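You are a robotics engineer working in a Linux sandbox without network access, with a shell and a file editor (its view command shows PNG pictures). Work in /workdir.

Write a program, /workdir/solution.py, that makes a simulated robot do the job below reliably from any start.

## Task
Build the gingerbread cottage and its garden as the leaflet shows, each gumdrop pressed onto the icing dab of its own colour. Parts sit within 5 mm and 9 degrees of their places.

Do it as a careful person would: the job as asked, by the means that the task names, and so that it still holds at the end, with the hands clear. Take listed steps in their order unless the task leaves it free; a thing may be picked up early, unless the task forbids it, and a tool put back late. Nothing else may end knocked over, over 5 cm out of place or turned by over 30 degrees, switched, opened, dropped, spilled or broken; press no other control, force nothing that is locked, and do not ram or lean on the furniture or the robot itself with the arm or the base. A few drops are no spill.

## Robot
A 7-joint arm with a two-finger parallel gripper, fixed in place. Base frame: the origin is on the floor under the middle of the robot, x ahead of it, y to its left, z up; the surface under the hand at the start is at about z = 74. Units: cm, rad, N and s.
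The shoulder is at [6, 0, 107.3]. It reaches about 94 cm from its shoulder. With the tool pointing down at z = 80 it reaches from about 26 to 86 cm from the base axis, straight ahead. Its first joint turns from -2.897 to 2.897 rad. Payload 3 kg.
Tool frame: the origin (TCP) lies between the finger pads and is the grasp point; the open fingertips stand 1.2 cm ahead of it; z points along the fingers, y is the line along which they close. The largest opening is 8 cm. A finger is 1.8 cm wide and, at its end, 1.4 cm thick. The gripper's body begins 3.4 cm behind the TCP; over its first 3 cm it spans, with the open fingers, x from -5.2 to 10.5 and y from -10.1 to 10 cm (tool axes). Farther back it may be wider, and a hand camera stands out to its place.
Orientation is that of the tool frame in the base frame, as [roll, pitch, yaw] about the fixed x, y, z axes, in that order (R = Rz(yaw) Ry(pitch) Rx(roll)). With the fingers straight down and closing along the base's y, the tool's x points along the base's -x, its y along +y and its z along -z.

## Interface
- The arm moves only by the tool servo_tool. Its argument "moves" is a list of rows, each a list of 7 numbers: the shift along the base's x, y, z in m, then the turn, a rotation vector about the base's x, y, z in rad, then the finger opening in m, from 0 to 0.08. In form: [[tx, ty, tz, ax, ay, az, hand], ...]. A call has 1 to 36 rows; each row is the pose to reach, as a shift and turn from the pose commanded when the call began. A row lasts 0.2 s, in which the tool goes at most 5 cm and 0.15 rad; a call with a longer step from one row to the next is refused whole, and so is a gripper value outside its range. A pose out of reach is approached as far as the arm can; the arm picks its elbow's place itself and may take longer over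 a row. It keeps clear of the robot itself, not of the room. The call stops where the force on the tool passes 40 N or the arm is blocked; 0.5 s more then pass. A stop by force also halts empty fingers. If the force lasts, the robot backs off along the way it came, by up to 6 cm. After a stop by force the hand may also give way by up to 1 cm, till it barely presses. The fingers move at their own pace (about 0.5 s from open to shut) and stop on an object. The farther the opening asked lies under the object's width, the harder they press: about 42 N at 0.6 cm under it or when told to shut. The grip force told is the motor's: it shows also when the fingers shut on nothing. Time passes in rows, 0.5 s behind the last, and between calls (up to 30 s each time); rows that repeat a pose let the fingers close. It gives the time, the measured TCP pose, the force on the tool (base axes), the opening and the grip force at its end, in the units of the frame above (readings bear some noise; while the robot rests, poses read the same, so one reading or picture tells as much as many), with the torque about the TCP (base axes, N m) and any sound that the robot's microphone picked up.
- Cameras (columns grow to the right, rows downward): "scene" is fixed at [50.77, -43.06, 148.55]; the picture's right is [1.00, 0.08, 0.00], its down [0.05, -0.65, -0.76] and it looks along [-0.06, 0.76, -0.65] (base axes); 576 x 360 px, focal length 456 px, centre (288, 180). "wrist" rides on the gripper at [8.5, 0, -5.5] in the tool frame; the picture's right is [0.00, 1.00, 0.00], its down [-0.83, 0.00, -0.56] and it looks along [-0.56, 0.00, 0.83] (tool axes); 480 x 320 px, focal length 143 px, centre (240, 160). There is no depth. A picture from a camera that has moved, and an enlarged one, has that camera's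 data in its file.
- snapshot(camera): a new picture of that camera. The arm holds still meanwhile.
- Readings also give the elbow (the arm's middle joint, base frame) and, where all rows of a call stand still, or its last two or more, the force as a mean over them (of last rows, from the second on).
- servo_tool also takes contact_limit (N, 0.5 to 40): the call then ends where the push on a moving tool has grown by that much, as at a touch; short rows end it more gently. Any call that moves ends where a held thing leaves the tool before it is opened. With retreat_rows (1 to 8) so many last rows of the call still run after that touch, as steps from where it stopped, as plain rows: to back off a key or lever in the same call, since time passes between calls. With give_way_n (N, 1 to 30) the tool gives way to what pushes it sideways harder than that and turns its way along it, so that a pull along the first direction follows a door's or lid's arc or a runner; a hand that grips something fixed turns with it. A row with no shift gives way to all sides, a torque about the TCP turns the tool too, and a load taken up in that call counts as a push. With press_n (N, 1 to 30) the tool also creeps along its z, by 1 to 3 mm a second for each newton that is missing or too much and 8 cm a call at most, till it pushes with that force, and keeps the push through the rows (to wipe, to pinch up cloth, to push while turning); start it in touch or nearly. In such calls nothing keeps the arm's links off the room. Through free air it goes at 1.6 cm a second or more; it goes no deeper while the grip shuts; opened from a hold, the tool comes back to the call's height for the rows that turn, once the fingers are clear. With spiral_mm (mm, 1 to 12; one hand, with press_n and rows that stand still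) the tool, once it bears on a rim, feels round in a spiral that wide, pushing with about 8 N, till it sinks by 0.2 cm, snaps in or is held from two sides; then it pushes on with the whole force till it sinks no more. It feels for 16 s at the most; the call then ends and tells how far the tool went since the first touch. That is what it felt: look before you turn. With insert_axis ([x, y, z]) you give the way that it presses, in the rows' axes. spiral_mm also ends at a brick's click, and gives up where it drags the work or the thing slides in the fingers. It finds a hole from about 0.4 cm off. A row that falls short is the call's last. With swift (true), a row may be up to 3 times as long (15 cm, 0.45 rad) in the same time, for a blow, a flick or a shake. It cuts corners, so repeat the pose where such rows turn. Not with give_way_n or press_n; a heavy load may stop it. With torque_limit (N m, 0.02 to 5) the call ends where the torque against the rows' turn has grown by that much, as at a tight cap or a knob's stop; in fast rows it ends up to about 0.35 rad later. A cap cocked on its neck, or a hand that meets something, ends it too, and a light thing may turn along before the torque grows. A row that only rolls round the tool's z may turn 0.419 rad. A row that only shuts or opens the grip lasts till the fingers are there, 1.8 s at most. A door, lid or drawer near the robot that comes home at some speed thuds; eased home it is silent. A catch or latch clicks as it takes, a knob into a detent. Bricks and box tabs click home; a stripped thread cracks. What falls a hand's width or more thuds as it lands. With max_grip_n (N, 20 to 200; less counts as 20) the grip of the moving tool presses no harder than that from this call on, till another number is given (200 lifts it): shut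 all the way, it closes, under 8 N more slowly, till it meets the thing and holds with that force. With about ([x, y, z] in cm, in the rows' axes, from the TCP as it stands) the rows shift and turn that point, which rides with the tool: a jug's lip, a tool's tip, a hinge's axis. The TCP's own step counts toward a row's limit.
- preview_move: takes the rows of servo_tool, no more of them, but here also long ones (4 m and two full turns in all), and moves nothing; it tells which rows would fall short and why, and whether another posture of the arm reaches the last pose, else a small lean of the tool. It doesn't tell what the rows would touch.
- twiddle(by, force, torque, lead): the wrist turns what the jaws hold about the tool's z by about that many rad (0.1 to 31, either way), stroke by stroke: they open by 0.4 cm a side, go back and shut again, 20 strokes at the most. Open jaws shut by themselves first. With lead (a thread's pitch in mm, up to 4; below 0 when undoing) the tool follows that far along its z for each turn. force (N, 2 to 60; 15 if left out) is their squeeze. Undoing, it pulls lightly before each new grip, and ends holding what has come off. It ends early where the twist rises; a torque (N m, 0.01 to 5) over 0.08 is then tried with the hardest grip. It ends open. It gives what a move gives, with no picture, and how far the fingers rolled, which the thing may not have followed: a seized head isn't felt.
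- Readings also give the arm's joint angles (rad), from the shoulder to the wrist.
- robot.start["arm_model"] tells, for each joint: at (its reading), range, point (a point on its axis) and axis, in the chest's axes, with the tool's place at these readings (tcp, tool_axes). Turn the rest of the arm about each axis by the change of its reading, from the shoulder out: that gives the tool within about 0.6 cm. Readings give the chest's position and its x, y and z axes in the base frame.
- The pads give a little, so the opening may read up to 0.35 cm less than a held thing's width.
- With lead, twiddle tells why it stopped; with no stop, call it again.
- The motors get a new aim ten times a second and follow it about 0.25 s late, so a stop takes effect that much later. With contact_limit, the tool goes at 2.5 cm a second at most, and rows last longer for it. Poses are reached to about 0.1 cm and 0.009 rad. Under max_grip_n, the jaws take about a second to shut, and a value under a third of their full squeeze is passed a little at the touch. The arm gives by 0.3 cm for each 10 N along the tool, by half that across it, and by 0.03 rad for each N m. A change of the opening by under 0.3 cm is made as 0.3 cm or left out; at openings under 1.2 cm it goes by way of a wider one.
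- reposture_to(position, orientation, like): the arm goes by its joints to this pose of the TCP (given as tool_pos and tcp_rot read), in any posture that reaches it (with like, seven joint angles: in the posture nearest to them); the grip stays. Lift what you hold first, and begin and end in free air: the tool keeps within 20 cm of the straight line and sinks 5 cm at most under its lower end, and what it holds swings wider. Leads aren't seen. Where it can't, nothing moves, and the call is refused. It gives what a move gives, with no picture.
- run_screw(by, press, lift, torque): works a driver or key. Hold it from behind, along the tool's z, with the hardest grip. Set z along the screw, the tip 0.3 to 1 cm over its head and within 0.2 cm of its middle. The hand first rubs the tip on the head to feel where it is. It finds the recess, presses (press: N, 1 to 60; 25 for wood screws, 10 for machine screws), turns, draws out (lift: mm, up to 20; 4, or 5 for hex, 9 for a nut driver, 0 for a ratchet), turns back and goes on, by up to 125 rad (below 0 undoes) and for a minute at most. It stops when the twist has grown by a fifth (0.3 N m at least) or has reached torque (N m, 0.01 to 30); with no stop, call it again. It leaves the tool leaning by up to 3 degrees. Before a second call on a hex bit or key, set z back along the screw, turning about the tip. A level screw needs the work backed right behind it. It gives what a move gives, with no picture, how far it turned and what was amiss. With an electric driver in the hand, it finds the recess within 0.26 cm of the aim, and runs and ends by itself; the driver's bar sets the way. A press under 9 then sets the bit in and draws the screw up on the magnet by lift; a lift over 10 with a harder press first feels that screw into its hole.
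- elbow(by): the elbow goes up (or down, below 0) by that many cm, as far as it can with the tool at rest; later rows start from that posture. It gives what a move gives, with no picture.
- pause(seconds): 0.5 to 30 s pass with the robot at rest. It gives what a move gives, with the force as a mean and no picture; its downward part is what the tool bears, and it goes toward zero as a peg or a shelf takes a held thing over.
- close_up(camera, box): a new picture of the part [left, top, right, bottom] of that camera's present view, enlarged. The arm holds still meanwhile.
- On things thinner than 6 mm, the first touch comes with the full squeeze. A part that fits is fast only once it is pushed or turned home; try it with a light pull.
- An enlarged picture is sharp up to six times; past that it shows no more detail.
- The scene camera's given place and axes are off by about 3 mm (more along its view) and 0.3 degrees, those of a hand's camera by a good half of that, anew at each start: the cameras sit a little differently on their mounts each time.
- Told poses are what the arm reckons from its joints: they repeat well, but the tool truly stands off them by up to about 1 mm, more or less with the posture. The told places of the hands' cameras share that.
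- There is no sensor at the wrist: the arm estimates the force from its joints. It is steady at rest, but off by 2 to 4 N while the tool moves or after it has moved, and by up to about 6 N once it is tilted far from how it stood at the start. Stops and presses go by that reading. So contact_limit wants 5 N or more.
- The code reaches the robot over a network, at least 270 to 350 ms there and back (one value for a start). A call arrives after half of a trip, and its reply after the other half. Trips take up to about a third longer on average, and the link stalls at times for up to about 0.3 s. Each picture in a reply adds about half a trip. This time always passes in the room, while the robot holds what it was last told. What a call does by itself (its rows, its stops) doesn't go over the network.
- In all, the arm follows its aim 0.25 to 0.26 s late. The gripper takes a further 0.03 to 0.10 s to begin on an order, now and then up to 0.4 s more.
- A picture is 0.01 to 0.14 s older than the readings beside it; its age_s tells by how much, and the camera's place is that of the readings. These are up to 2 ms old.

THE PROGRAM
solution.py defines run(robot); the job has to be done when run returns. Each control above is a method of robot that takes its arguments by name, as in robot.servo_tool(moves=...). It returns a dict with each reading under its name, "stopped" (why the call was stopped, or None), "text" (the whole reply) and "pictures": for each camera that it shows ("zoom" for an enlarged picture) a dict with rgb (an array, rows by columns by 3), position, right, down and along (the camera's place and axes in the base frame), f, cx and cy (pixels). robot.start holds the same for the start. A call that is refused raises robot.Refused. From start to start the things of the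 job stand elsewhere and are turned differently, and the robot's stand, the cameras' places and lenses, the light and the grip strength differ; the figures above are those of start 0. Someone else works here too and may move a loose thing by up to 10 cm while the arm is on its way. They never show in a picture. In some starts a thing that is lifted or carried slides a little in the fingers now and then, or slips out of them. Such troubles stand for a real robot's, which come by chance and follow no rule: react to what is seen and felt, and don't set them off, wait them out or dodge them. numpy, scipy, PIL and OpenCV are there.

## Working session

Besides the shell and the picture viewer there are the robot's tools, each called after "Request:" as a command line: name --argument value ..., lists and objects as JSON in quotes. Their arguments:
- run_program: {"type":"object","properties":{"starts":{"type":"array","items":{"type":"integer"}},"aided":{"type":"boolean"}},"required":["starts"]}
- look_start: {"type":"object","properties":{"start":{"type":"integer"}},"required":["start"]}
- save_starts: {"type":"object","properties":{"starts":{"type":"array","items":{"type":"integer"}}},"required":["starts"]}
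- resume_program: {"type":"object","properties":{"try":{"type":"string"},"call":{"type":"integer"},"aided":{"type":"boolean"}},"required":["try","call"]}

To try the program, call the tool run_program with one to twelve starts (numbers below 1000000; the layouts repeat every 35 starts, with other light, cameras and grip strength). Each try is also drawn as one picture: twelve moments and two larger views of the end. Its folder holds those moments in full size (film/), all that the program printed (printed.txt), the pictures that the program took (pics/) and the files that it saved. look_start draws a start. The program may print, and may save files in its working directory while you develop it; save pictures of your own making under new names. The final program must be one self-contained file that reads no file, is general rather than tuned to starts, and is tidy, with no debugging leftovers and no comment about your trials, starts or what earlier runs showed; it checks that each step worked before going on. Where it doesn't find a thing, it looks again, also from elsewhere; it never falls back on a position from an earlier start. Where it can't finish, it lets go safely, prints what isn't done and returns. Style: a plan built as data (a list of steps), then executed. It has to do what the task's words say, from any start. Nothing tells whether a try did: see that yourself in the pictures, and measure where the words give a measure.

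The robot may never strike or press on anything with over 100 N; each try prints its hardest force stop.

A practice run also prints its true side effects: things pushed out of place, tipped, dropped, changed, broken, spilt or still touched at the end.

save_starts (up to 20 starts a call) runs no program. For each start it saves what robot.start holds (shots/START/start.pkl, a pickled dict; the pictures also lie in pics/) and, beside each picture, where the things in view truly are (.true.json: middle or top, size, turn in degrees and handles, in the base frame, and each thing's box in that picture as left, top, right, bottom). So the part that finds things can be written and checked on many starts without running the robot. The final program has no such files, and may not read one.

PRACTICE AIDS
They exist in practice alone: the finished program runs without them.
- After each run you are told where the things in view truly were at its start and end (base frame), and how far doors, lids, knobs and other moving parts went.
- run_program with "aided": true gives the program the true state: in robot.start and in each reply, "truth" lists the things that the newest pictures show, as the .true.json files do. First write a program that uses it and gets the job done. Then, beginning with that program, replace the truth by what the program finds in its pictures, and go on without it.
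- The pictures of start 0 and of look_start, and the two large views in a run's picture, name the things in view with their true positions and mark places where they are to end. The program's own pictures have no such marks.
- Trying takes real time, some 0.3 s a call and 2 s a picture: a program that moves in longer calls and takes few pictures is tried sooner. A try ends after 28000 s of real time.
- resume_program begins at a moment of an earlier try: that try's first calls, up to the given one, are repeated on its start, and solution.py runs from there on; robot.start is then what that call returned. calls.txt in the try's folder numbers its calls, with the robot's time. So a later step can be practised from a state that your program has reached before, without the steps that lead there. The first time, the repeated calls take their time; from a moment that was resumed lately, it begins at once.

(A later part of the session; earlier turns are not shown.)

```bash
cd /workdir; cat src/b_shapes.py src/c_view.py
```

```text
# ------------------------------------------------------------------ shapes

class Prism:
    """An outline in the x-y plane of `frame`, drawn out along its z from low to high."""

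    def __init__(self, colour, outline, low, high, frame=np.eye(4)):
        outline = np.array(outline, float)
        ahead = np.roll(outline, -1, 0)
        if (outline[:, 0] * ahead[:, 1] - outline[:, 1] * ahead[:, 0]).sum() < 0:
            outline = outline[::-1]
        self.colour, self.outline, self.low, self.high, self.frame = colour, outline, low, high, frame
        self.sides = np.roll(outline, -1, 0) - outline
        self.rings = apply(frame, [[[x, y, z] for x, y in outline] for z in (low, high)])

    def placed(self, T):
        return Prism(self.colour, self.outline, self.low, self.high, T @ self.frame)

    def edges(self, pitch):
        """Points along the edges, each with the edge's direction and its two faces' normals."""
        normals = unit(np.c_[self.sides[:, 1], -self.sides[:, 0], np.zeros(len(self.sides))]) @ self.frame[:3, :3].T
        axis, rows = self.frame[:3, 2], []
        for k, normal in enumerate(normals):
            (a, b), (c, d) = self.rings[:, k], self.rings[:, (k + 1) % len(normals)]
            for start, end, other in ((a, c, -axis), (b, d, axis), (a, b, normals[k - 1])):
                length = np.linalg.norm(end - start)
                if length > 0.22:
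                    count = max(1, round(length / pitch))
                    for share in (np.arange(count) + 1) / (count + 1):
                        rows.append([start + share * (end - start), (end - start) / length, normal, other])
        return np.reshape(rows, (-1, 4, 3))

    def cloud(self, pitch=0.7):
        """Points over both ends and the edges, for clearances."""
        low, high = self.outline.min(0), self.outline.max(0)
        grid = np.mgrid[low[0] + 0.2:high[0]:1.5 * pitch, low[1] + 0.2:high[1]:1.5 * pitch].reshape(2, -1).T
        grid = grid[self.contains(grid)]
        ends = [apply(self.frame, np.c_[grid, np.full(len(grid), z)]) for z in (self.low, self.high)]
        return np.concatenate([*self.rings, self.edges(pitch)[:, 0], *ends])

    def crossings(self, a, b):
        way, to = (b - a)[:, None], self.outline[None] - a[:, None]
        det = way[..., 0] * self.sides[:, 1] - way[..., 1] * self.sides[:, 0] + 1e-12
        t = (to[..., 0] * self.sides[:, 1] - to[..., 1] * self.sides[:, 0]) / det
        s = (to[..., 0] * way[..., 1] - to[..., 1] * way[..., 0]) / det
        return ((t >= 0) & (t < 1) & (s >= 0) & (s < 1)).sum(1)

    def contains(self, points):
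        return self.crossings(points, points + [313.7, 171.3]) % 2 == 1

    def hides(self, eye, points):
        """Which of the points can't be seen from eye because of this prism."""
        back = inv(self.frame)
        eye, way = apply(back, eye), apply(back, points) - apply(back, eye)
        ends = (np.array([[self.low], [self.high]]) - eye[2]) / (way[:, 2] + 1e-12)
        near, far = np.maximum(ends.min(0), 0), np.minimum(ends.max(0), 1)
        a, b = (eye[:2] + way[:, :2] * np.clip(t, 0, 1)[:, None] for t in (near, far))
        return (near < far) & ((self.crossings(a, b) > 0) | self.contains(a))


class Shape:
    """Prisms, the first one lowest, and marks: points on edges that show in a picture."""

    def __init__(self, prisms, marks=None, pitch=0.3):
        self.prisms = prisms
        marks = marks or [(prism.colour, prism.edges(pitch)) for prism in prisms]
        self.marks = np.concatenate([rows for _, rows in marks])
        self.colours = np.concatenate([[colour] * len(rows) for colour, rows in marks])
        self.cloud = np.concatenate([prism.cloud() for prism in prisms])
        self.low, self.high = self.cloud.min(0), self.cloud.max(0)
        self.middle = (self.low + self.high) / 2

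    def placed(self, T):
        return [prism.placed(T) for prism in self.prisms]


def rectangle(x0, x1, y0, y1):
    return [(x0, y0), (x1, y0), (x1, y1), (x0, y1)]


def block(colour, x0, x1, y0, y1, z0, z1):
    return Prism(colour, rectangle(x0, x1, y0, y1), z0, z1)


def circle(radius, x=0.0, y=0.0, count=16):
    angles = np.arange(count) * 2 * np.pi / count
    return np.c_[x + radius * np.cos(angles), y + radius * np.sin(angles)]


def plate(colour, half):
    """An upright biscuit, given by the right half of its outline, with its foot's middle at the origin."""
    outline = half + [(-x, z) for x, z in half[::-1] if x]
    return Shape([Prism(colour, outline, -0.3, 0.3, rot(x=np.pi / 2))], pitch=0.2)


def notch(x, mouth, floor):
    lip = mouth + np.sign(floor - mouth) * 0.28
    return [(x - 0.53, mouth), (x - 0.34, lip), (x - 0.34, floor), (x + 0.34, floor), (x + 0.34, lip), (x + 0.53, mouth)]


def gumdrop(colour):
    """A stack of discs; its marks lie on the smooth skin, with normals a little to either side."""
    profile = np.array([(1.02, 0), (1.01, 0.4), (1.0, 0.8), (0.98, 1.25), (0.88, 1.54), (0.7, 1.78), (0.37, 1.92), (0, 1.95)])
    discs = [Prism(colour, circle(r1), z0, z1) for (_, z0), (r1, z1) in zip(profile[:-2], profile[1:])]
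    rows = []
    for k, (radius, z) in enumerate(profile[:-1]):
        below = np.array([0, -1.0]) if k == 0 else unit((profile[k] - profile[k - 1])[::-1] * [1, -1])
        above = unit((profile[k + 1] - profile[k])[::-1] * [1, -1])
        for angle in np.arange(32) * np.pi / 16:
            turn, side = rot(z=angle)[:3, :3], np.pi / 32
            rows.append(np.array([[radius, 0, z], [0, 1, 0], [below[0], 0, below[1]], [above[0], 0, above[1]]]) @ turn.T)
            middle, along = (profile[k] + profile[k + 1]) / 2, unit(profile[k + 1] - profile[k])
            rows.append(np.array([[middle[0], 0, middle[1]], [along[0], 0, along[1]],
                                  [above[0], -side, above[1]], [above[0], side, above[1]]]) @ turn.T)
    return Shape(discs, [(colour, np.array(rows))])


def rim(prism, pitch, side):
    """Marks round the prism's top that count as an outline from anywhere above; side is -1 round a hole."""
    rows = prism.edges(pitch)
    rows = rows[rows[:, 3, 2] > 0.5]
    rows[:, 2] = 0.01 * side * rows[:, 2] - UP
    return rows


def board():
    """The cake board, with the middle of its iced top at the origin."""
    slots = [block("dark", x - a, x + a, y - b, y + b, -0.01, 0) for x, y, a, b in SLOTS]
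    dabs = [Prism(colour, circle(1.21, x, y, 24), 0, 0.2) for colour, (x, y) in DABS.items()]
    marks = [("white", rim(slot, 0.3, -1)) for slot in slots] + [(dab.colour, dab.edges(0.4)) for dab in dabs]
    marks.append(("foil", rim(block("foil", -14.48, 14.48, -11.98, 11.98, -1.21, -1.2), 1.2, 1)))
    return Shape([block("white", -14, 14, -11.5, 11.5, -2, -0.01)] + slots + dabs, marks)


SLOTS = [(-8.7, 3.5, 0.33, 6.46), (-0.3, 3.5, 0.33, 6.46), (-6.1, -3.4, 0.33, 1.26),
         (9.0, 5.5, 1.46, 0.33), (-10.0, -9.5, 3.06, 0.33), (1.2, -9.5, 3.06, 0.33)]
DABS = {"red": (2.5, -5.2), "yellow": (7.0, -3.0), "green": (7.5, -8.0), "purple": (11.6, -5.2)}
GABLE = notch(4.2, 0, 3.1) + [(5.8, 0), (5.8, 2.8), (6.67, 3.35), (7.78, 4.62), (7.22, 5.1), (6.56, 4.48), (0.2, 9.8)]
BOUGHS = [(1.4, 1.2), (3.2, 1.2), (1.8, 3.4), (2.6, 3.4), (1.35, 5.4), (1.9, 5.4)]
SHAPES = {
    "board": board(),
    "wall": plate("biscuit", [(6.4, 0), (6.4, 6.9)] + notch(4.8, 6.9, 3.9)[::-1]),
    "window gable": plate("biscuit", GABLE),
    "doorway gable": plate("biscuit", [(0, 4.3), (0.92, 3.92), (1.3, 3.0), (1.3, 0)] + GABLE),
    "door": plate("red", [(1.2, 0), (1.2, 3.9), (1.11, 4.36), (0.85, 4.75), (0.46, 5.01), (0, 5.1)]),
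    "forked tree": plate("fir", [(1.4, 0)] + [(x, z + 1) for x, z in BOUGHS] + [(0.95, 8)] + notch(0, 8, 4.4)[:2:-1]),
    "pointed tree": plate("fir", notch(0, 0, 3.6)[3:] + [(1.4, 0)] + BOUGHS + [(0, 8.6)]),
    "fence": plate("biscuit", [(3, 0), (3, 3.4), (2.25, 4.2), (1.5, 3.4), (0.75, 4.2), (0, 3.4)]),
    "roof": Shape([block("biscuit", -4.15, 4.15, -6.4, 6.4, 0, 0.6)]
                  + [block("pink", -0.83, 0.83, y - 0.83, y + 0.83, 0.6, 2.0) for y in (-4, 0, 4)]),
    "wafer": Shape([Prism("wafer", circle(0.7), -6, 6, shift(z=0.7) @ rot(y=np.pi / 2))]),
    "big rack": Shape([block("dark", -6.45, 6.45, -8.0, 8.0, 0, 2.0)]),
    "small rack": Shape([block("dark", -3.7, 3.7, -8.9, 8.9, 0, 2.0)]),
    "leaflet": Shape([Prism("paper", rectangle(-21, 21, 0, 29.7), -0.3, 0, rot(x=1.09))], pitch=1.0),
    **{colour + " gumdrop": gumdrop(colour) for colour in DABS},
}
RACKS = {
    "big rack": [("wall", -5.7), ("wall", -1.9), ("window gable", 1.9), ("doorway gable", 5.7)],
    "small rack": [("forked tree", -7.2), ("pointed tree", -3.6), ("door", 0), ("fence", 3.6), ("fence", 7.2)],
}


def hand_boxes(gap):
    """The hand as boxes (x0, x1, y0, y1, z0, z1) in the tool's frame: fingers first."""
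    finger = [(0.9, 0, 1.4, -0.7, 1.2), (1.0, 0.7, 1.8, -1.3, -0.7), (1.0, 1.0, 2.2, -1.9, -1.3), (1.1, 1.1, 2.6, -3.4, -1.9)]
    boxes = [(-x, x, *sorted((side * (gap / 2 + a), side * (gap / 2 + b))), z0, z1)
             for x, a, b, z0, z1 in finger for side in (-1, 1)]
    return np.array(boxes + [(-2.0, 2.0, -10.1, 10.1, -6.0, -3.4), (-3.0, 3.0, -10.3, 10.3, -11, -6.0),
                             (-5.3, -2.0, -2.5, 2.5, -7.0, -3.4), (6.8, 10.7, -1.6, 1.6, -9.5, -4.6),
                             (2.0, 7.0, -1.0, 1.0, -9.5, -6.5), (-6.0, 6.0, -6.0, 6.0, -28, -10.5)])


def pads(gap):
    """The two dark finger pads in the tool's frame."""
    outline = [(-0.9, -0.6), (0.9, -0.6), (0.9, 0.88), (0.58, 1.2), (-0.58, 1.2), (-0.9, 0.88)]
    return Shape([Prism("dark", outline, low, low + 0.95, rot(x=np.pi / 2)) for low in (gap / 2, -gap / 2 - 0.95)], pitch=0.15)


# ------------------------------------------------------------------ pictures

# log(red / green), log(blue / green), their spread, least and most brightness, all against the board's white
COLOURS = {
    "table": (0.07, -0.34, 0.06, 0.3, 2), "tray": (-0.42, 0.24, 0.2, 0.2, 2), "white": (0, 0, 0.06, 0.55, 2),
    "paper": (0.02, -0.09, 0.06, 0.45, 2), "dark": (-0.09, 0.05, 0.14, 0, 0.38), "biscuit": (0.48, -0.47, 0.11, 0.12, 2),
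    "pink": (0.45, 0.19, 0.11, 0.3, 2), "wafer": (0.24, -0.5, 0.06, 0.3, 2), "fir": (-0.5, -0.48, 0.15, 0.08, 2),
    "red": (1.1, 0.0, 0.25, 0.2, 2), "yellow": (0.18, -1.25, 0.25, 0.3, 2), "green": (-0.75, -0.64, 0.2, 0.2, 2),
    "purple": (0.53, 0.68, 0.2, 0.15, 2), "foil": (0, 0.04, 0.06, 0.3, 2),
}
MOUNT = shift(8.5, 0, -5.56) @ rot(y=-0.597) @ rot(z=np.pi / 2)


def strangeness(rgb, colour):
    """How many spreads the white-balanced pixels lie from the colour."""
    red, blue, spread, least, most = COLOURS[colour]
    logs = np.log(rgb + 0.01)
    bright = rgb.max(-1)
    hue = np.hypot(logs[..., 0] - logs[..., 1] - red, (logs[..., 2] - logs[..., 1] - blue) / 1.3) / spread
    return np.hypot(hue, np.maximum(np.maximum(least - bright, bright - most), 0) / 0.06)


def likeness(rgb, colour):
    return 1 / (1 + (strangeness(rgb, colour) / 1.7) ** 4)


class View:
    """One picture of the wrist camera, white-balanced, with the camera's corrected pose."""

    def __init__(self, picture, white, amend, gap):
        self.told = shift(*picture["position"])
        axes = np.array([picture[key] for key in ("right", "down", "along")]).T
        self.told[:3, :3] = Rotation.from_matrix(axes).as_matrix()
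        self.f, self.centre = picture["f"], np.array([picture["cx"], picture["cy"]]) - 0.5
        self.rgb = (np.asarray(picture["rgb"]) / white).astype(np.float32)
        self.T = self.told @ amend
        self.tool = self.told @ inv(MOUNT)
        boxes = hand_boxes(gap)[:9] + [-0.15, 0.15, -0.05, 0.05, -0.1, 0.15]
        self.hand = [block("white", *box).placed(self.tool) for box in boxes]

    @property
    def eye(self):
        return self.T[:3, 3]

    def project(self, points):
        local = apply(inv(self.T), points)
        return self.centre + self.f * local[..., :2] / np.maximum(local[..., 2:], 0.05)

    def sample(self, pixels):
        pixels = pixels.astype(np.float32)
        return cv2.remap(self.rgb, pixels[..., 0], pixels[..., 1], cv2.INTER_LINEAR, borderValue=(1, 0, 1))

    def shows(self, points, blockers=(), border=5):
        pixels = self.project(points)
        seen = ((pixels > border) & (pixels < np.array(self.rgb.shape[1::-1]) - border)).all(1)
        for prism in [*blockers, *self.hand]:
            seen[seen] = ~prism.hides(self.eye, points[seen])
        return seen

    def top_view(self, centre, half, scale):
        """The level plane through centre as this picture shows it: rows along y, columns along x."""
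        steps = (np.arange(2 * half + 1) - half) / scale
        return self.sample(self.project(centre + np.dstack([*np.meshgrid(steps, steps), np.zeros((len(steps),) * 2)])))


def stencil(prisms, eye, centre, half, scale):
    """Which prism, counted from 1, the top view round centre would show at each pixel."""
    labels = np.zeros((2 * half + 1,) * 2, np.uint8)
    floor = prisms[0].rings[..., 2].max()
    for label, prism in enumerate(prisms, 1):
        rings = prism.rings.copy()
        if label > 1:
            rings[..., 2] = np.maximum(rings[..., 2], floor)
        flat = eye + (rings - eye) * ((centre[2] - eye[2]) / np.minimum(rings[..., 2:] - eye[2], -1))
        low, high = np.round(((flat - centre)[..., :2] * scale + half) * 16).astype(np.int32)
        for polygon in (low, high, *np.stack([low, high, np.roll(high, -1, 0), np.roll(low, -1, 0)], 1)):
            cv2.fillPoly(labels, [polygon], label, shift=4)
    return labels


def match(view, prisms, near, radius, yaws, scale, taken):
    """The best score, and its pose, of the prisms' coloured silhouette over places round near and the yaws."""
    corners = np.concatenate([prism.rings.reshape(-1, 3) for prism in prisms])
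    centre = near + UP * prisms[0].rings[..., 2].max()
    slant = np.linalg.norm((view.eye - near)[:2]) / (view.eye[2] - near[2])
    size = 1.25 * np.linalg.norm(corners[:, :2], axis=1).max() + np.ptp(corners[:, 2]) * min(slant, 1.5) + 1.5
    half, span = int(size * scale), int(np.ceil(radius * scale))
    top = view.top_view(centre, half + span, scale)
    colours = np.array([""] + [prism.colour for prism in prisms])
    maps = {colour: likeness(top, colour) for colour in set(colours[1:])}
    ground = np.maximum(likeness(top, "table"), likeness(top, "tray")) - maps[colours[1]]
    steps = (np.arange(2 * span + 1) - span) / scale
    places = near[:2] + np.dstack(np.meshgrid(steps, steps))
    barred = np.zeros(places.shape[:2], bool)
    for T, extent in taken:
        barred |= (np.abs((places - T[:2, 3]) @ rot(z=yaw_of(T))[:2, :2]) < extent).all(2)
    best = (-1.0, shift(*near))
    for yaw in yaws:
        labels = stencil([prism.placed(shift(*near) @ rot(z=yaw)) for prism in prisms], view.eye, centre, half, scale)
        away = cv2.distanceTransform((labels == 0).astype(np.uint8), cv2.DIST_L2, 3)
        ring = ((away > 0) & (away <= max(0.7 * scale, 2))).astype(np.float32)
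        masks = {colour: (colours[labels] == colour).astype(np.float32) for colour in maps}
        weights = {colour: mask.sum() ** 0.3 for colour, mask in masks.items() if mask.any()}
        body = sum(cv2.matchTemplate(maps[colour], masks[colour] * (weight / masks[colour].sum()), cv2.TM_CCORR)
                   for colour, weight in weights.items()) / sum(weights.values())
        scores = body * (1 + cv2.matchTemplate(ground, ring / ring.sum(), cv2.TM_CCORR)) / 2
        scores[barred] = -1
        where = np.unravel_index(scores.argmax(), scores.shape)
        if scores[where] > best[0]:
            best = (float(scores[where]), shift(*places[where], near[2]) @ rot(z=yaw))
    return best


def search(view, prisms, near, radius, yaws, scale, taken=()):
    """Looks for a thing that stands within radius of near, but not in the `taken` rectangles (pose, half size)."""
    score, T = match(view, prisms, near, radius, yaws, scale, taken)
    if np.linalg.norm(T[:3, 3] - near) > 3:
        score, T = match(view, prisms, T[:3, 3], 4, yaws, scale, taken)
    fine = yaw_of(T) + np.arange(-3, 4) * 0.035 if len(yaws) > 1 else yaws
    return match(view, prisms, T[:3, 3], 1.2, fine, 2 * scale, taken)


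def trace(view, shape, T, reach, blockers):
    """For the marks in view: their points, their normals in the picture and up to three edges found along those."""
    points, along, first, second = (shape.marks @ T[:3, :3].T).transpose(1, 0, 2)
    points = points + T[:3, 3]
    sight = unit(view.eye - points)
    facing = np.sort([(first * sight).sum(1), (second * sight).sum(1)], 0)
    outline = facing[0] <= 0
    crease = (facing[0] > 0.2) & ((first * second).sum(1) < 0.6)
    keep = (facing[1] > 0) & (outline | crease) & (np.abs((along * sight).sum(1)) < 0.995)
    outward = unit(first + second)
    keep[keep] = view.shows((points + 0.1 * outward + 0.05 * sight)[keep], [*shape.placed(T), *blockers])
    for prism in blockers:
        alike = keep & outline & (shape.colours == prism.colour)
        if alike.any():
            keep[alike] = ~prism.hides(view.eye, (points + 0.06 * outward - 25 * sight)[alike])
    if not keep.any():
        return None
    points, along, outward, outline, colours = (a[keep] for a in (points, along, outward, outline, shape.colours))
    pixels = view.project(points)
    tangent = unit(view.project(points + 0.01 * along) - pixels)
    normal = tangent[:, ::-1] * [1, -1]
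    normal *= np.sign(((view.project(points + 0.01 * outward) - pixels) * normal).sum(1))[:, None]
    zoom = view.f / apply(inv(view.T), points)[:, 2]
    limit = np.clip(reach * zoom, 2.0, 45)
    steps = np.arange(-np.ceil(limit.max()) - 4, np.ceil(limit.max()) + 4.1, 0.5)
    lines = pixels[:, None] + steps[:, None] * normal[:, None]
    profile = sum(view.sample(lines + side * tangent[:, None]) for side in (-1.2, 0, 1.2)) / 3
    smooth = ndimage.gaussian_filter1d(profile, 1.5, axis=1)
    slope = np.linalg.norm(ndimage.gaussian_filter1d(profile, 1.8, axis=1, order=1), axis=2)
    strange = np.zeros_like(slope)
    for colour in set(colours):
        strange[colours == colour] = strangeness(smooth[colours == colour], colour)
    light = smooth.mean(2)
    inside, outside = np.roll(strange, 5, 1), np.roll(strange, -5, 1)
    drop = np.where((colours == "white")[:, None], (np.roll(light, 4, 1) - np.roll(light, -4, 1)) * 25, outside - inside)
    suits = np.where(outline[:, None], np.clip(drop / 2, 0, 1), 0.5 * (outside < 2.2)) * (inside < 2.6)
    peak = (slope > np.roll(slope, 1, 1)) & (slope >= np.roll(slope, -1, 1)) & (np.abs(steps) <= limit[:, None])
    merit = peak * suits * np.clip(slope / 0.03 - 0.2, 0, 1) ** 0.5 * (1 + np.minimum(slope, 0.1) * 5) / 1.5
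    rows, picks = np.arange(len(points))[:, None], np.clip(np.argsort(-merit, 1)[:, :3], 1, len(steps) - 2)
    a, b, c = (slope[rows, picks + k] for k in (-1, 0, 1))
    offsets = steps[picks] + 0.5 * np.clip(0.5 * (a - c) / (a - 2 * b + c - 1e-9), -1, 1)
    return dict(points=shape.marks[keep, 0], normal=normal, zoom=zoom, noise=np.hypot(0.35, 0.015 * zoom), outline=outline,
                merit=merit[rows, picks], found=(pixels * normal).sum(1)[:, None] + offsets)


def misfit(view, sighting, T, tolerance, swell=0.0):
    """Each mark's distance from the likeliest edge, in units of its noise, and the weight that it earns."""
    noise = sighting["noise"][:, None]
    expected = (view.project(apply(T, sighting["points"])) * sighting["normal"]).sum(1)[:, None]
    gaps = expected + swell * noise * sighting["outline"][:, None] - sighting["found"]
    weights = sighting["merit"] / (1 + (gaps / np.hypot(1.5 * noise, tolerance * sighting["zoom"][:, None])) ** 2) ** 2
    rows, picks = np.arange(len(gaps)), weights.argmax(1)
    return (gaps / noise)[rows, picks], weights[rows, picks]


def adjust(views, shape, place, slack, reach, blockers=(), blur=1.0):
    """Fits numbers, expected within slack of zero, so that the shape's edges meet those in the pictures.

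    place(numbers, view) gives the shape's pose for a view. Blur may swell the outline a little in each picture.
    Returns the numbers and the share of the outline that was found.
    """
    count = len(slack)
    slack = np.r_[slack, np.full(len(views), blur)]
    numbers = np.zeros(len(slack))
    for scope in (reach, reach / 2, min(reach / 4, 0.1)):
        sightings = [(k, view, trace(view, shape, place(numbers[:count], view), scope, blockers))
                     for k, view in enumerate(views, count)]
        sightings = [entry for entry in sightings if entry[2]]
        for tolerance in scope * np.array([0.8, 0.5, 0.3, 0.15, 0.1]):
            normal, pull = np.eye(len(slack)), -numbers / slack
            for k, view, sighting in sightings:
                gaps, weights = misfit(view, sighting, place(numbers[:count], view), tolerance, numbers[k])
                tries = numbers[:count] + 1e-3 * np.r_[np.zeros((1, count)), np.diag(slack[:count])]
                pixels = np.array([view.project(apply(place(row, view), sighting["points"])) for row in tries])
                slopes = np.zeros((len(gaps), len(slack)))
                slopes[:, :count] = (((pixels[1:] - pixels[0]) * sighting["normal"]).sum(2) * 1e3 / sighting["noise"]).T
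                slopes[:, k] = sighting["outline"] * blur
                weights = weights * min(1, 40 / len(gaps)) / (1 + (tolerance / 0.06) ** 2)
                normal += slopes.T @ (slopes * weights[:, None])
                pull -= slopes.T @ (gaps * weights)
            numbers = numbers + slack * np.linalg.solve(normal, pull)
    hits = []
    for k, view, sighting in sightings:
        gaps, weights = misfit(view, sighting, place(numbers[:count], view), 0.03, numbers[k])
        hits += list(((np.abs(gaps) < 3.5) & (weights > 0.01))[sighting["outline"]])
    return numbers[:count], sum(hits) / max(len(hits), 12)


def fit(views, shape, T, slack, reach, blockers=()):
    """The shape's pose near T; slack is how far it may be shifted along and turned about its own axes."""
    numbers, share = adjust(views, shape, lambda x, view: T @ pose(x[:3], x[3:]), slack, reach, blockers)
    return T @ pose(numbers[:3], numbers[3:]), share


def slide(view, shape, hold, blockers):
    """How far a held part has slid out along the fingers, going by the ends of its outline."""
    slides = np.arange(-0.1, 1.0, 0.025)
    sighting = trace(view, shape, view.tool @ shift(z=0.35) @ hold, 0.7, blockers)
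    if sighting is None:
        return 0.0
    expected = np.array([(view.project(apply(view.tool @ shift(z=z) @ hold, sighting["points"])) * sighting["normal"]).sum(1)
                         for z in slides])
    rate = np.abs(expected[-1] - expected[0]) / np.ptp(slides) + 1e-6
    gaps = (expected[..., None] - sighting["found"]) / rate[:, None]
    votes = (sighting["merit"] / (1 + (gaps / 0.08) ** 2) ** 2).max(2)
    scores = votes[:, sighting["outline"] & (rate > 0.3 * sighting["zoom"])].sum(1)
    return slides[scores.argmax()] if scores.max() > scores[np.abs(slides) < 0.13].max() + 0.9 else 0.0


class Camera:
    """The wrist camera. Every picture also tells the arm where its commanded pose really lies."""

    def __init__(self, arm):
        self.arm = arm
        self.white = np.array([200.0, 200.0, 195.0])
        self.amend = np.eye(4)
        self.lens = View(arm.robot.start["pictures"]["wrist"], self.white, self.amend, arm.gap)

    def shoot(self, points):
        """A picture that is enlarged to just hold the points."""
        size = np.array(self.lens.rgb.shape[1::-1], float)
        self.lens.T = self.arm.aim @ MOUNT
        pixels = np.clip(self.lens.project(points), 0, size)
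        half = size * np.clip(1.12 * (np.ptp(pixels, axis=0) / size).max(), 1 / 6, 1) / 2
        middle = np.clip((pixels.min(0) + pixels.max(0)) / 2, half, size - half)
        reply = self.arm.robot.close_up(camera="wrist", box=[float(v) for v in (*middle - half, *middle + half)])
        view = View(reply["pictures"]["zoom"], self.white, self.amend, self.arm.gap)
        self.arm.rebase(view.tool)
        return view

    def balance(self, view, whites):
        """Takes these colours of the picture as white, in it and from now on."""
        tint = np.median(whites, 0)
        view.rgb /= tint
        self.white = self.white * tint

    def calibrate(self):
        """Finds how the camera sits on its mount from where it sees the finger pads."""
        gap = self.arm.jaws(3.0)
        view = self.shoot(apply(self.arm.aim, 1.2 * pads(gap).cloud))
        view.hand = view.hand[2:]
        numbers, share = adjust([view], pads(gap), lambda x, _: view.told @ inv(pose(x[:3], x[3:])) @ inv(MOUNT),
                                [0.15] * 3 + [0.002] * 3, 0.4)
        if share > 0.5:
            self.amend = pose(numbers[:3], numbers[3:])
        return share > 0.5
```

```bash
cd /workdir; cat src/d_scene.py src/e_plan.py
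```

```text
# ------------------------------------------------------------------ what is where

FULL_TURN = np.arange(45) * 2 * np.pi / 45
# how a thing is searched for: its yaws, pixels per cm, and the slack of its fit (shifts and turns, in its own axes)
SEARCH = {
    "board": (FULL_TURN, 1.6, [0.5, 0.5, 0.02, 0.001, 0.001, 0.04]),
    "rack": (FULL_TURN, 2.0, [0.5, 0.5, 0.02, 0.001, 0.001, 0.04]),
    "roof": (FULL_TURN[:23], 3.0, [0.5, 0.5, 0.2, 0.02, 0.02, 0.05]),
    "wafer": (FULL_TURN[:23], 3.5, [0.5, 0.5, 0.3, 0.001, 0.03, 0.05]),
    "gumdrop": ([0.0], 5.0, [0.5, 0.5, 0.3, 0.001, 0.001, 0.001]),
}
LEVELS = {"board": TABLE + 2, "rack": TABLE}
IN_RACK = [0.4, 0.2, 0.03, 0.03, 0.004, 0.02]


class Thing:
    """A thing with its pose, which rides with its carrier: the rack that it stands in, or the board."""

    def __init__(self, name, carrier=None, local=None):
        self.name, self.kind, self.shape = name, name.split()[-1], SHAPES[name]
        self.carrier, self.local = carrier, local
        self.on_edge = any(name == part for content in RACKS.values() for part, _ in content)
        self.placed = False

    @property
    def T(self):
        if self.carrier is None:
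            return self.local
        return None if self.carrier.T is None else self.carrier.T @ self.local

    @T.setter
    def T(self, T):
        self.local = T if self.carrier is None else inv(self.carrier.T) @ T

    @property
    def cloud(self):
        return apply(self.T, self.shape.cloud)


def box_round(point, half, height=0.0):
    return point + np.array(list(itertools.product((-half, half), (-half, half), (-height, height))))


def clearance(tool, boxes, cloud):
    """How far each of the boxes, given in the tool's frame, is from the cloud and the table."""
    local = apply(inv(tool), cloud)
    local = local[((local > boxes[:, 0::2].min(0) - 3) & (local < boxes[:, 1::2].max(0) + 3)).all(1), None]
    beyond = np.maximum(boxes[:, 0::2] - local, local - boxes[:, 1::2])
    distance = np.linalg.norm(np.maximum(beyond, 0), axis=2) + np.minimum(beyond.max(2), 0)
    lowest = np.minimum(boxes[:, 0::2] * tool[2, :3], boxes[:, 1::2] * tool[2, :3]).sum(1) + tool[2, 3]
    return np.minimum(distance.min(0, initial=3.0), lowest - TABLE)


class Scene:
    """Knows the things on the table, finds them and moves the hand about between them."""

    def __init__(self, robot):
        self.arm = Arm(robot)
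        self.camera = Camera(self.arm)
        self.board, self.leaflet = Thing("board"), Thing("leaflet")
        self.things = [self.board, self.leaflet]
        for name, content in RACKS.items():
            rack = Thing(name)
            self.things += [rack] + [Thing(part, rack, shift(0, y, 0.8)) for part, y in content]
        self.things += [Thing(name) for name in ("roof", "roof", "wafer", *(colour + " gumdrop" for colour in DABS))]
        self.held, self.hold = None, np.eye(4)

    def others(self, *without):
        return [thing for thing in self.things if thing.T is not None and thing is not self.held and thing not in without]

    def obstacles(self, *without):
        return np.concatenate([np.zeros((0, 3))] + [thing.cloud for thing in self.others(*without)])

    def blockers(self, thing):
        """The prisms that may hide a part of the thing from the camera."""
        near = self.arm.aim[:3, 3] if thing is self.held else thing.T[:3, 3]
        prisms = [prism for other in self.others(thing) if np.linalg.norm((other.T[:3, 3] - near)[:2]) < 28
                  for prism in other.shape.placed(other.T) if prism.high - prism.low > 0.02]
        if self.held not in (None, thing):
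            prisms += self.held.shape.placed(self.arm.aim @ self.hold)
        return prisms

    def boxes(self):
        """The hand with what it holds."""
        boxes = hand_boxes(self.arm.gap)
        if self.held:
            cloud = apply(self.hold, self.held.shape.cloud)
            boxes = np.r_[boxes, [np.c_[cloud.min(0), cloud.max(0)].ravel()]]
        return boxes

    def route(self, goal):
        """Poses up, across and down to the goal, high enough to pass over everything and within reach."""
        arm, cloud, boxes, routes = self.arm, self.obstacles(), self.boxes(), []
        joints = arm.solve(goal)
        for rise, inward in itertools.product(np.arange(0, 41, 2), (0, 4, 9)):
            height = min(arm.aim[2, 3], goal[2, 3]) + rise
            start, end = (shift(z=max(0, height - T[2, 3])) @ T for T in (arm.aim, goal))
            way = arm.arc(start, end, joints, inward)
            if rise == 40 or all(clearance(T, boxes, cloud).min() > 2.5 for T in [start, way[-1], *way]):
                routes.append(arm.line(arm.aim, start, 2.5) + [start] + way + arm.line(end, goal, 2.5))
                if all(arm.solve(T) is not None for T in way[1:-1:2]):
                    return routes[-1]
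                if len(routes) == 6:
                    break
        return routes[0]

    def travel(self, goal):
        for _ in range(3):
            if not self.held:
                self.arm.raise_elbow()
            stop = self.arm.follow(self.route(goal))
            if stop != "fell short":
                break
            self.note("short", self.arm.joints, (self.arm.tool - goal)[:3, 3])
            self.arm.raise_elbow()
        if stop:
            raise Trouble(f"the arm was stopped on its way ({stop})")

    def viewpoints(self, point, height, slant=0.0, facing=None):
        """Poses from which the camera looks at the point, the handiest first, each from another side."""
        arm, cloud, boxes, found = self.arm, self.obstacles(), self.boxes(), []
        headings = arm.azimuth(point) + np.arange(4) * np.pi / 2 if facing is None else facing
        for heading in headings:
            for tilt, more, extra in ((-0.3, 0, 0), (-0.3, 0, 6), (0, 0.3, 0), (0.2, 0.5, 0), (-0.6, -0.3, 0), (0, 0.4, 8)):
                eye = point + (height + extra) * (UP - np.tan(slant + more) * rot(z=heading)[:3, 0])
                T = shift(*eye) @ hand_down(heading, tilt + 0.7 * slant) @ shift(*-MOUNT[:3, 3])
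                q = arm.solve(T)
                if slant + more < 1 and q is not None and q[3] > 1.0 and clearance(T, boxes, cloud).min() > 2.5:
                    found.append((abs(q[6] - arm.joints[6]) + 5 * abs(more) + 0.1 * extra, T))
                    break
        return [T for _, T in sorted(found, key=lambda pair: pair[0])]

    def spot(self, thing, view, near, radius):
        """Searches the picture for the thing, with all that it carries. Returns a score and the pose."""
        yaws, scale, _ = SEARCH[thing.kind]
        prisms = thing.shape.prisms + [prism for other in self.things if other.carrier is thing
                                       for prism in other.shape.placed(other.local)]
        taken = [(other.T, other.shape.high[:2] + min(thing.shape.high[:2]) / 2) for other in self.others(thing)
                 if other.kind in ("board", "rack") or other.name == thing.name]
        return search(view, prisms, np.r_[near[:2], LEVELS.get(thing.kind, TABLE)], radius, yaws, scale, taken)

    def refit(self, thing, views, reach, slack=None, enough=0.5):
        """Fits the thing's pose to the pictures. Returns whether it is there."""
        slack = SEARCH[thing.kind][2] if slack is None else slack
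        T = shift(*thing.T[:2, 3], LEVELS[thing.kind]) @ rot(z=yaw_of(thing.T)) if thing.kind in LEVELS else thing.T
        T, share = fit(views, thing.shape, T, slack, reach, self.blockers(thing))
        self.note("refit", thing.name, share, (inv(thing.T) @ T)[:3, 3], rotvec(inv(thing.T) @ T))
        if share > enough:
            thing.T = T
        return share > enough

    def turn_right_way(self, rack, view):
        """A rack looks the same either way round, so the outlines of the biscuits in it decide."""
        def agreement(T):
            rack.T = T
            return sum(fit([view], part.shape, part.T, IN_RACK, 0.5, self.blockers(part))[1]
                       for part in self.others() if part.carrier is rack)

        rack.T = max((rack.T, rack.T @ rot(z=np.pi)), key=agreement)

    def sweep(self, azimuth, offsets):
        """Pictures from high up, at these angles round the shoulder."""
        for offset in offsets:
            point = self.arm.polar(azimuth + offset, 60, TABLE)
            self.travel(shift(*point + 42 * UP) @ hand_down(azimuth + offset + np.pi / 2, -0.3) @ shift(*-MOUNT[:3, 3]))
            yield self.camera.shoot(apply(shift(*point) @ rot(z=azimuth + offset), box_round(0, 1) * [32, 20, 0]))

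    def survey(self):
        """Finds the board, where the fixed camera points or else anywhere in reach, and then all the rest."""
        arm, fixed = self.arm, self.arm.robot.start["pictures"]["scene"]
        focus = np.array(fixed["position"]) + np.array(fixed["along"]) * (TABLE - fixed["position"][2]) / fixed["along"][2]
        arm.move(shift(z=max(0, TABLE + 32 - arm.aim[2, 3])) @ arm.aim)
        for view in self.sweep(arm.azimuth(focus), (0, -0.4, 0.4, 0.8, -0.8, -1.2)):
            palest = view.rgb.min(2)
            self.camera.balance(view, view.rgb[palest >= np.percentile(palest, 97)])
            score, T = self.spot(self.board, view, view.eye, 26)
            if score > 0.33:
                self.board.T = T
                if self.refit(self.board, [view], 1.0):
                    break
        else:
            raise Trouble("the cake board isn't in sight")
        icing = apply(self.board.T, np.mgrid[-13:13.1, -10:10.1, 0:1].reshape(3, -1).T)
        self.camera.balance(view, view.sample(view.project(icing)[None])[0])
        calibrated, views = self.camera.calibrate(), []
        for view in self.sweep(arm.azimuth(self.board.T[:3, 3]), (-0.7, -0.35, 0, 0.35, 0.7)):
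            views.append(view)
            calibrated = calibrated or self.camera.calibrate()
        self.find_leaflet()
        for thing in self.things[2:]:
            if thing.carrier is None:
                score, T = max((self.spot(thing, view, view.eye, 32) for view in views), key=lambda pair: pair[0])
                thing.T = T if score > 0.4 else None
                self.note("survey", thing.name, score, T[:3, 3])

    def find_leaflet(self):
        """The leaflet stands behind the board and is only in the way; its foot tells where."""
        arm, middle = self.arm, self.board.T[:3, 3]
        azimuth = arm.azimuth(middle)
        near = arm.polar(azimuth, arm.radius(middle) + 24, TABLE)
        self.travel(shift(*arm.polar(azimuth, arm.radius(middle) - 5, TABLE + 36)) @ hand_down(azimuth, -0.1))
        view = self.camera.shoot(box_round(near, 34))
        foot = Prism("paper", rectangle(-21, 21, 0, 4), -0.3, 0, self.leaflet.shape.prisms[0].frame)
        score, T = search(view, [foot], near, 12, azimuth - np.pi / 2 + np.arange(-5, 6) * 0.14, 1.5)
        self.note("leaflet", score, T[:3, 3], self.camera.white, self.camera.amend[:3, 3])
        if score > 0.25:
            self.leaflet.T = T
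            self.refit(self.leaflet, [view], 2.0, [2, 2, 0.05, 0.003, 0.003, 0.1])

    def locate(self, thing):
        """Finds a thing on the table afresh: where it last was, from two sides, then all over. Returns the picture."""
        for wide in (False, True):
            if wide:
                views = self.sweep(self.arm.azimuth(self.board.T[:3, 3]), (0.9, 0.55, 0.2, -0.15, -0.5, -0.85))
                score, T = max((self.spot(thing, view, view.eye, 34) for view in views), key=lambda pair: pair[0])
                thing.T = T if score > 0.3 else None
            if thing.T is None:
                continue
            near, size = thing.T[:3, 3], max(thing.shape.high[:2])
            for viewpoint in self.viewpoints(near, 22 + size)[:2]:
                self.travel(viewpoint)
                view = self.camera.shoot(box_round(near, 8 + size / 2))
                score, T = self.spot(thing, view, near, 12)
                self.note("spot", thing.name, score, T[:3, 3] - near)
                if score > 0.4:
                    thing.T = T
                    if self.refit(thing, [view], 0.7):
                        if thing.kind == "rack":
                            self.turn_right_way(thing, view)
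                        return view
        raise Trouble(f"the {thing.name} isn't in sight")

    def examine(self, thing):
        """Measures a part that should stand in its rack or on the board, a biscuit by its face. Returns the picture."""
        middle, expected, blockers = apply(thing.T, thing.shape.middle), thing.T, self.blockers(thing)
        marks = apply(expected, thing.shape.marks[:, 0] + 0.1 * unit(thing.shape.marks[:, 2:].sum(1)))

        def hidden(T):
            return np.any([prism.hides((T @ MOUNT)[:3, 3], marks) for prism in blockers], 0).mean().round(1)

        if thing.on_edge:
            viewpoints = self.viewpoints(middle, 19, 0.65, yaw_of(expected) + np.pi / 2 + np.array([0, np.pi, 0.5, np.pi - 0.5]))
            slack, starts = [0.5, 0.1, 0.4, 0.04, 0.08, 0.03], [shift(), shift(z=1), shift(1.3), shift(-1.3)]
            starts += [shift(-2 * tilt, 0, 0.5) @ rot(y=tilt) for tilt in (0.2, -0.2, 0.4, -0.4)]
        else:
            viewpoints = self.viewpoints(middle, 19, 0.65) if thing.kind == "gumdrop" else self.viewpoints(middle, 22)
            slack, starts = [0.6, 0.6, 0.15, 0.03, 0.05, 0.08], [shift(), shift(1.2), shift(-1.2), shift(y=1.2), shift(y=-1.2)]
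        for viewpoint in sorted(viewpoints, key=hidden)[:2]:
            self.travel(viewpoint)
            view = self.camera.shoot(np.r_[thing.cloud, box_round(middle, 5, 3)])
            self.refit(thing.carrier, [view], 0.4, [0.1, 0.1, 0.02, 0.001, 0.001, 0.003])
            blockers, best = self.blockers(thing), (None, 0.6)
            for start in starts:
                best = max(best, fit([view], thing.shape, thing.T @ start, slack, 0.9, blockers), key=lambda pair: pair[1])
                if best[1] > 0.8:
                    break
            if best[0] is not None:
                self.note("examine", best[1], (inv(thing.T) @ best[0])[:3, 3], rotvec(inv(thing.T) @ best[0]))
                thing.T = best[0]
                return view
        raise Trouble(f"the {thing.name} isn't where it should be")


# ------------------------------------------------------------------ the plan

Grip = namedtuple("Grip", "holds opening squeeze width turns")
# depth: how far the part sinks in; play: how far the hand may end short; corner: the one that enters a slot first
Way = namedtuple("Way", "entry descent depth play corner press", defaults=(0.0, 0.7, None, False))
Step = namedtuple("Step", "part goal way")

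LEANS = np.arange(-5, 6) * 0.15


def holds(xs, zs, headings=(np.pi,), tilts=LEANS, rolls=(0,), cost=0.0, off_centre=0.015):
    """Poses of the tool in a part's axes, with the pads' middle at x, z; the first of each is the best liked."""
    return [(cost + off_centre * x ** 2 + 0.3 * abs(z - zs[0]) + 2 * abs(roll),
             shift(x, 0, z) @ hand_down(heading, tilt) @ rot(x=roll) @ shift(z=-0.3))
            for x, z, heading, tilt, roll in itertools.product(xs, zs, headings, tilts, rolls)]


def by_faces(xs, zs, opening=1.5, ends=()):
    options = holds(xs, zs, (np.pi, 0), off_centre=0.25) + holds(ends, zs[::2], (np.pi, 0), LEANS / 4, off_centre=0.25)
    return Grip(options, opening, (1.0, 0.46), 0.6, 2)


# opening and squeeze: what the jaws are asked for in turn (a short last stroke spares a biscuit);
# width: of the part between them; turns: the ways round in which it is the same
GRIPS = {
    "wall": by_faces([0], [6.35]),
    "window gable": by_faces([0], [8.7, 9.2]),
    "doorway gable": by_faces([0], [8.7, 9.2]),
    "door": by_faces([0, 0.6, -0.6], [4.75, 5.0, 5.25], 1.3),
    "forked tree": by_faces([0], [7.2, 7.6]),
    "pointed tree": by_faces([0], [8.2]),
    "fence": by_faces([0, 0.75, -0.75, 1.5, -1.5, 2.2, -2.2], [3.65, 3.3, 3.9], ends=[2.8, -2.8]),
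    "roof": Grip(holds([0], [1.85], tilts=LEANS + 0.05) + holds([0], [1.85], tilts=LEANS - 0.05)
                 + holds([0], [2.0], (np.pi / 2,), cost=0.3), 2.5, (1.44,), 1.66, 2),
    "wafer": Grip(holds([0, 2.5, -2.5, 4.5, -4.5], [1.12, 1.35], rolls=(0, 0.13, -0.13, 0.24, -0.24)), 2.4, (1.2,), 1.4, 2),
    **{colour + " gumdrop": Grip(holds([0], [1.42, 1.65]), 3.2, (1.75,), 2.0, 24) for colour in DABS},
}


def into_slot(shape, goal):
    """One corner of the foot enters first and is pushed against the slot's end, which guides the other corner in.

    The part drops the last bit, as bending snaps it.
    """
    reach = np.abs(shape.cloud[shape.cloud[:, 2] < 0.1, 0]).max()
    slant = np.clip(0.3 / reach, 0.08, 0.22)

    def corner(inward, height, tilt):
        return goal @ shift(reach - inward, 0, height) @ rot(y=tilt) @ shift(-reach)

    descent = [corner(0.3, 0.6, slant), corner(-0.2, 0.6, slant), corner(-0.25, 0.55, 0.65 * slant),
               corner(-0.3, 0.45, 0.3 * slant), goal @ shift(0.3, 0, 0.33) @ rot(y=-0.12 / shape.high[2])]
    return Way(corner(0.3, 1.35, slant), descent, 1.0, 0.125, np.array([reach, 0, 0]))


def over_notches(depth):
    return lambda _, goal: Way(shift(z=depth + 0.8) @ goal, [shift(z=depth / 2) @ goal, shift(z=0.2) @ goal], depth, 1.0)


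def onto_rests(_, goal):
    return Way(shift(z=1.7) @ goal, [shift(z=0.22) @ goal])


def onto_icing(_, goal):
    return Way(shift(z=1.2) @ goal, [shift(z=0.05) @ goal], press=True)


def slot(index):
    x, y, half_x, half_y = SLOTS[index]
    return shift(x, y, -1.0) @ rot(z=np.pi / 2 * (half_y > half_x))


def roof(side):
    """A panel on the gables' slopes, against the stops at the eaves."""
    return HOUSE @ rot(z=side) @ shift(6.56, 0, 4.48) @ rot(y=np.radians(40)) @ shift(-4.15)


HOUSE = shift(-4.5, 3.5)
PLAN = [
    Step("wall", slot(0), into_slot),
    Step("wall", slot(1), into_slot),
    Step("window gable", HOUSE @ shift(y=4.8), over_notches(5.9)),
    Step("doorway gable", HOUSE @ shift(y=-4.8), over_notches(5.9)),
    Step("door", slot(2), into_slot),
    Step("roof", roof(0), onto_rests),
    Step("roof", roof(np.pi), onto_rests),
    Step("wafer", HOUSE @ shift(z=9.9) @ rot(z=np.pi / 2), onto_rests),
    Step("forked tree", slot(3), into_slot),
    Step("pointed tree", slot(3) @ shift(z=1.0) @ rot(z=np.pi / 2), over_notches(7.0)),
    Step("fence", slot(4), into_slot),
    Step("fence", slot(5), into_slot),
    *(Step(colour + " gumdrop", shift(*DABS[colour], 0.3), onto_icing) for colour in ("red", "yellow", "green", "purple")),
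]
```

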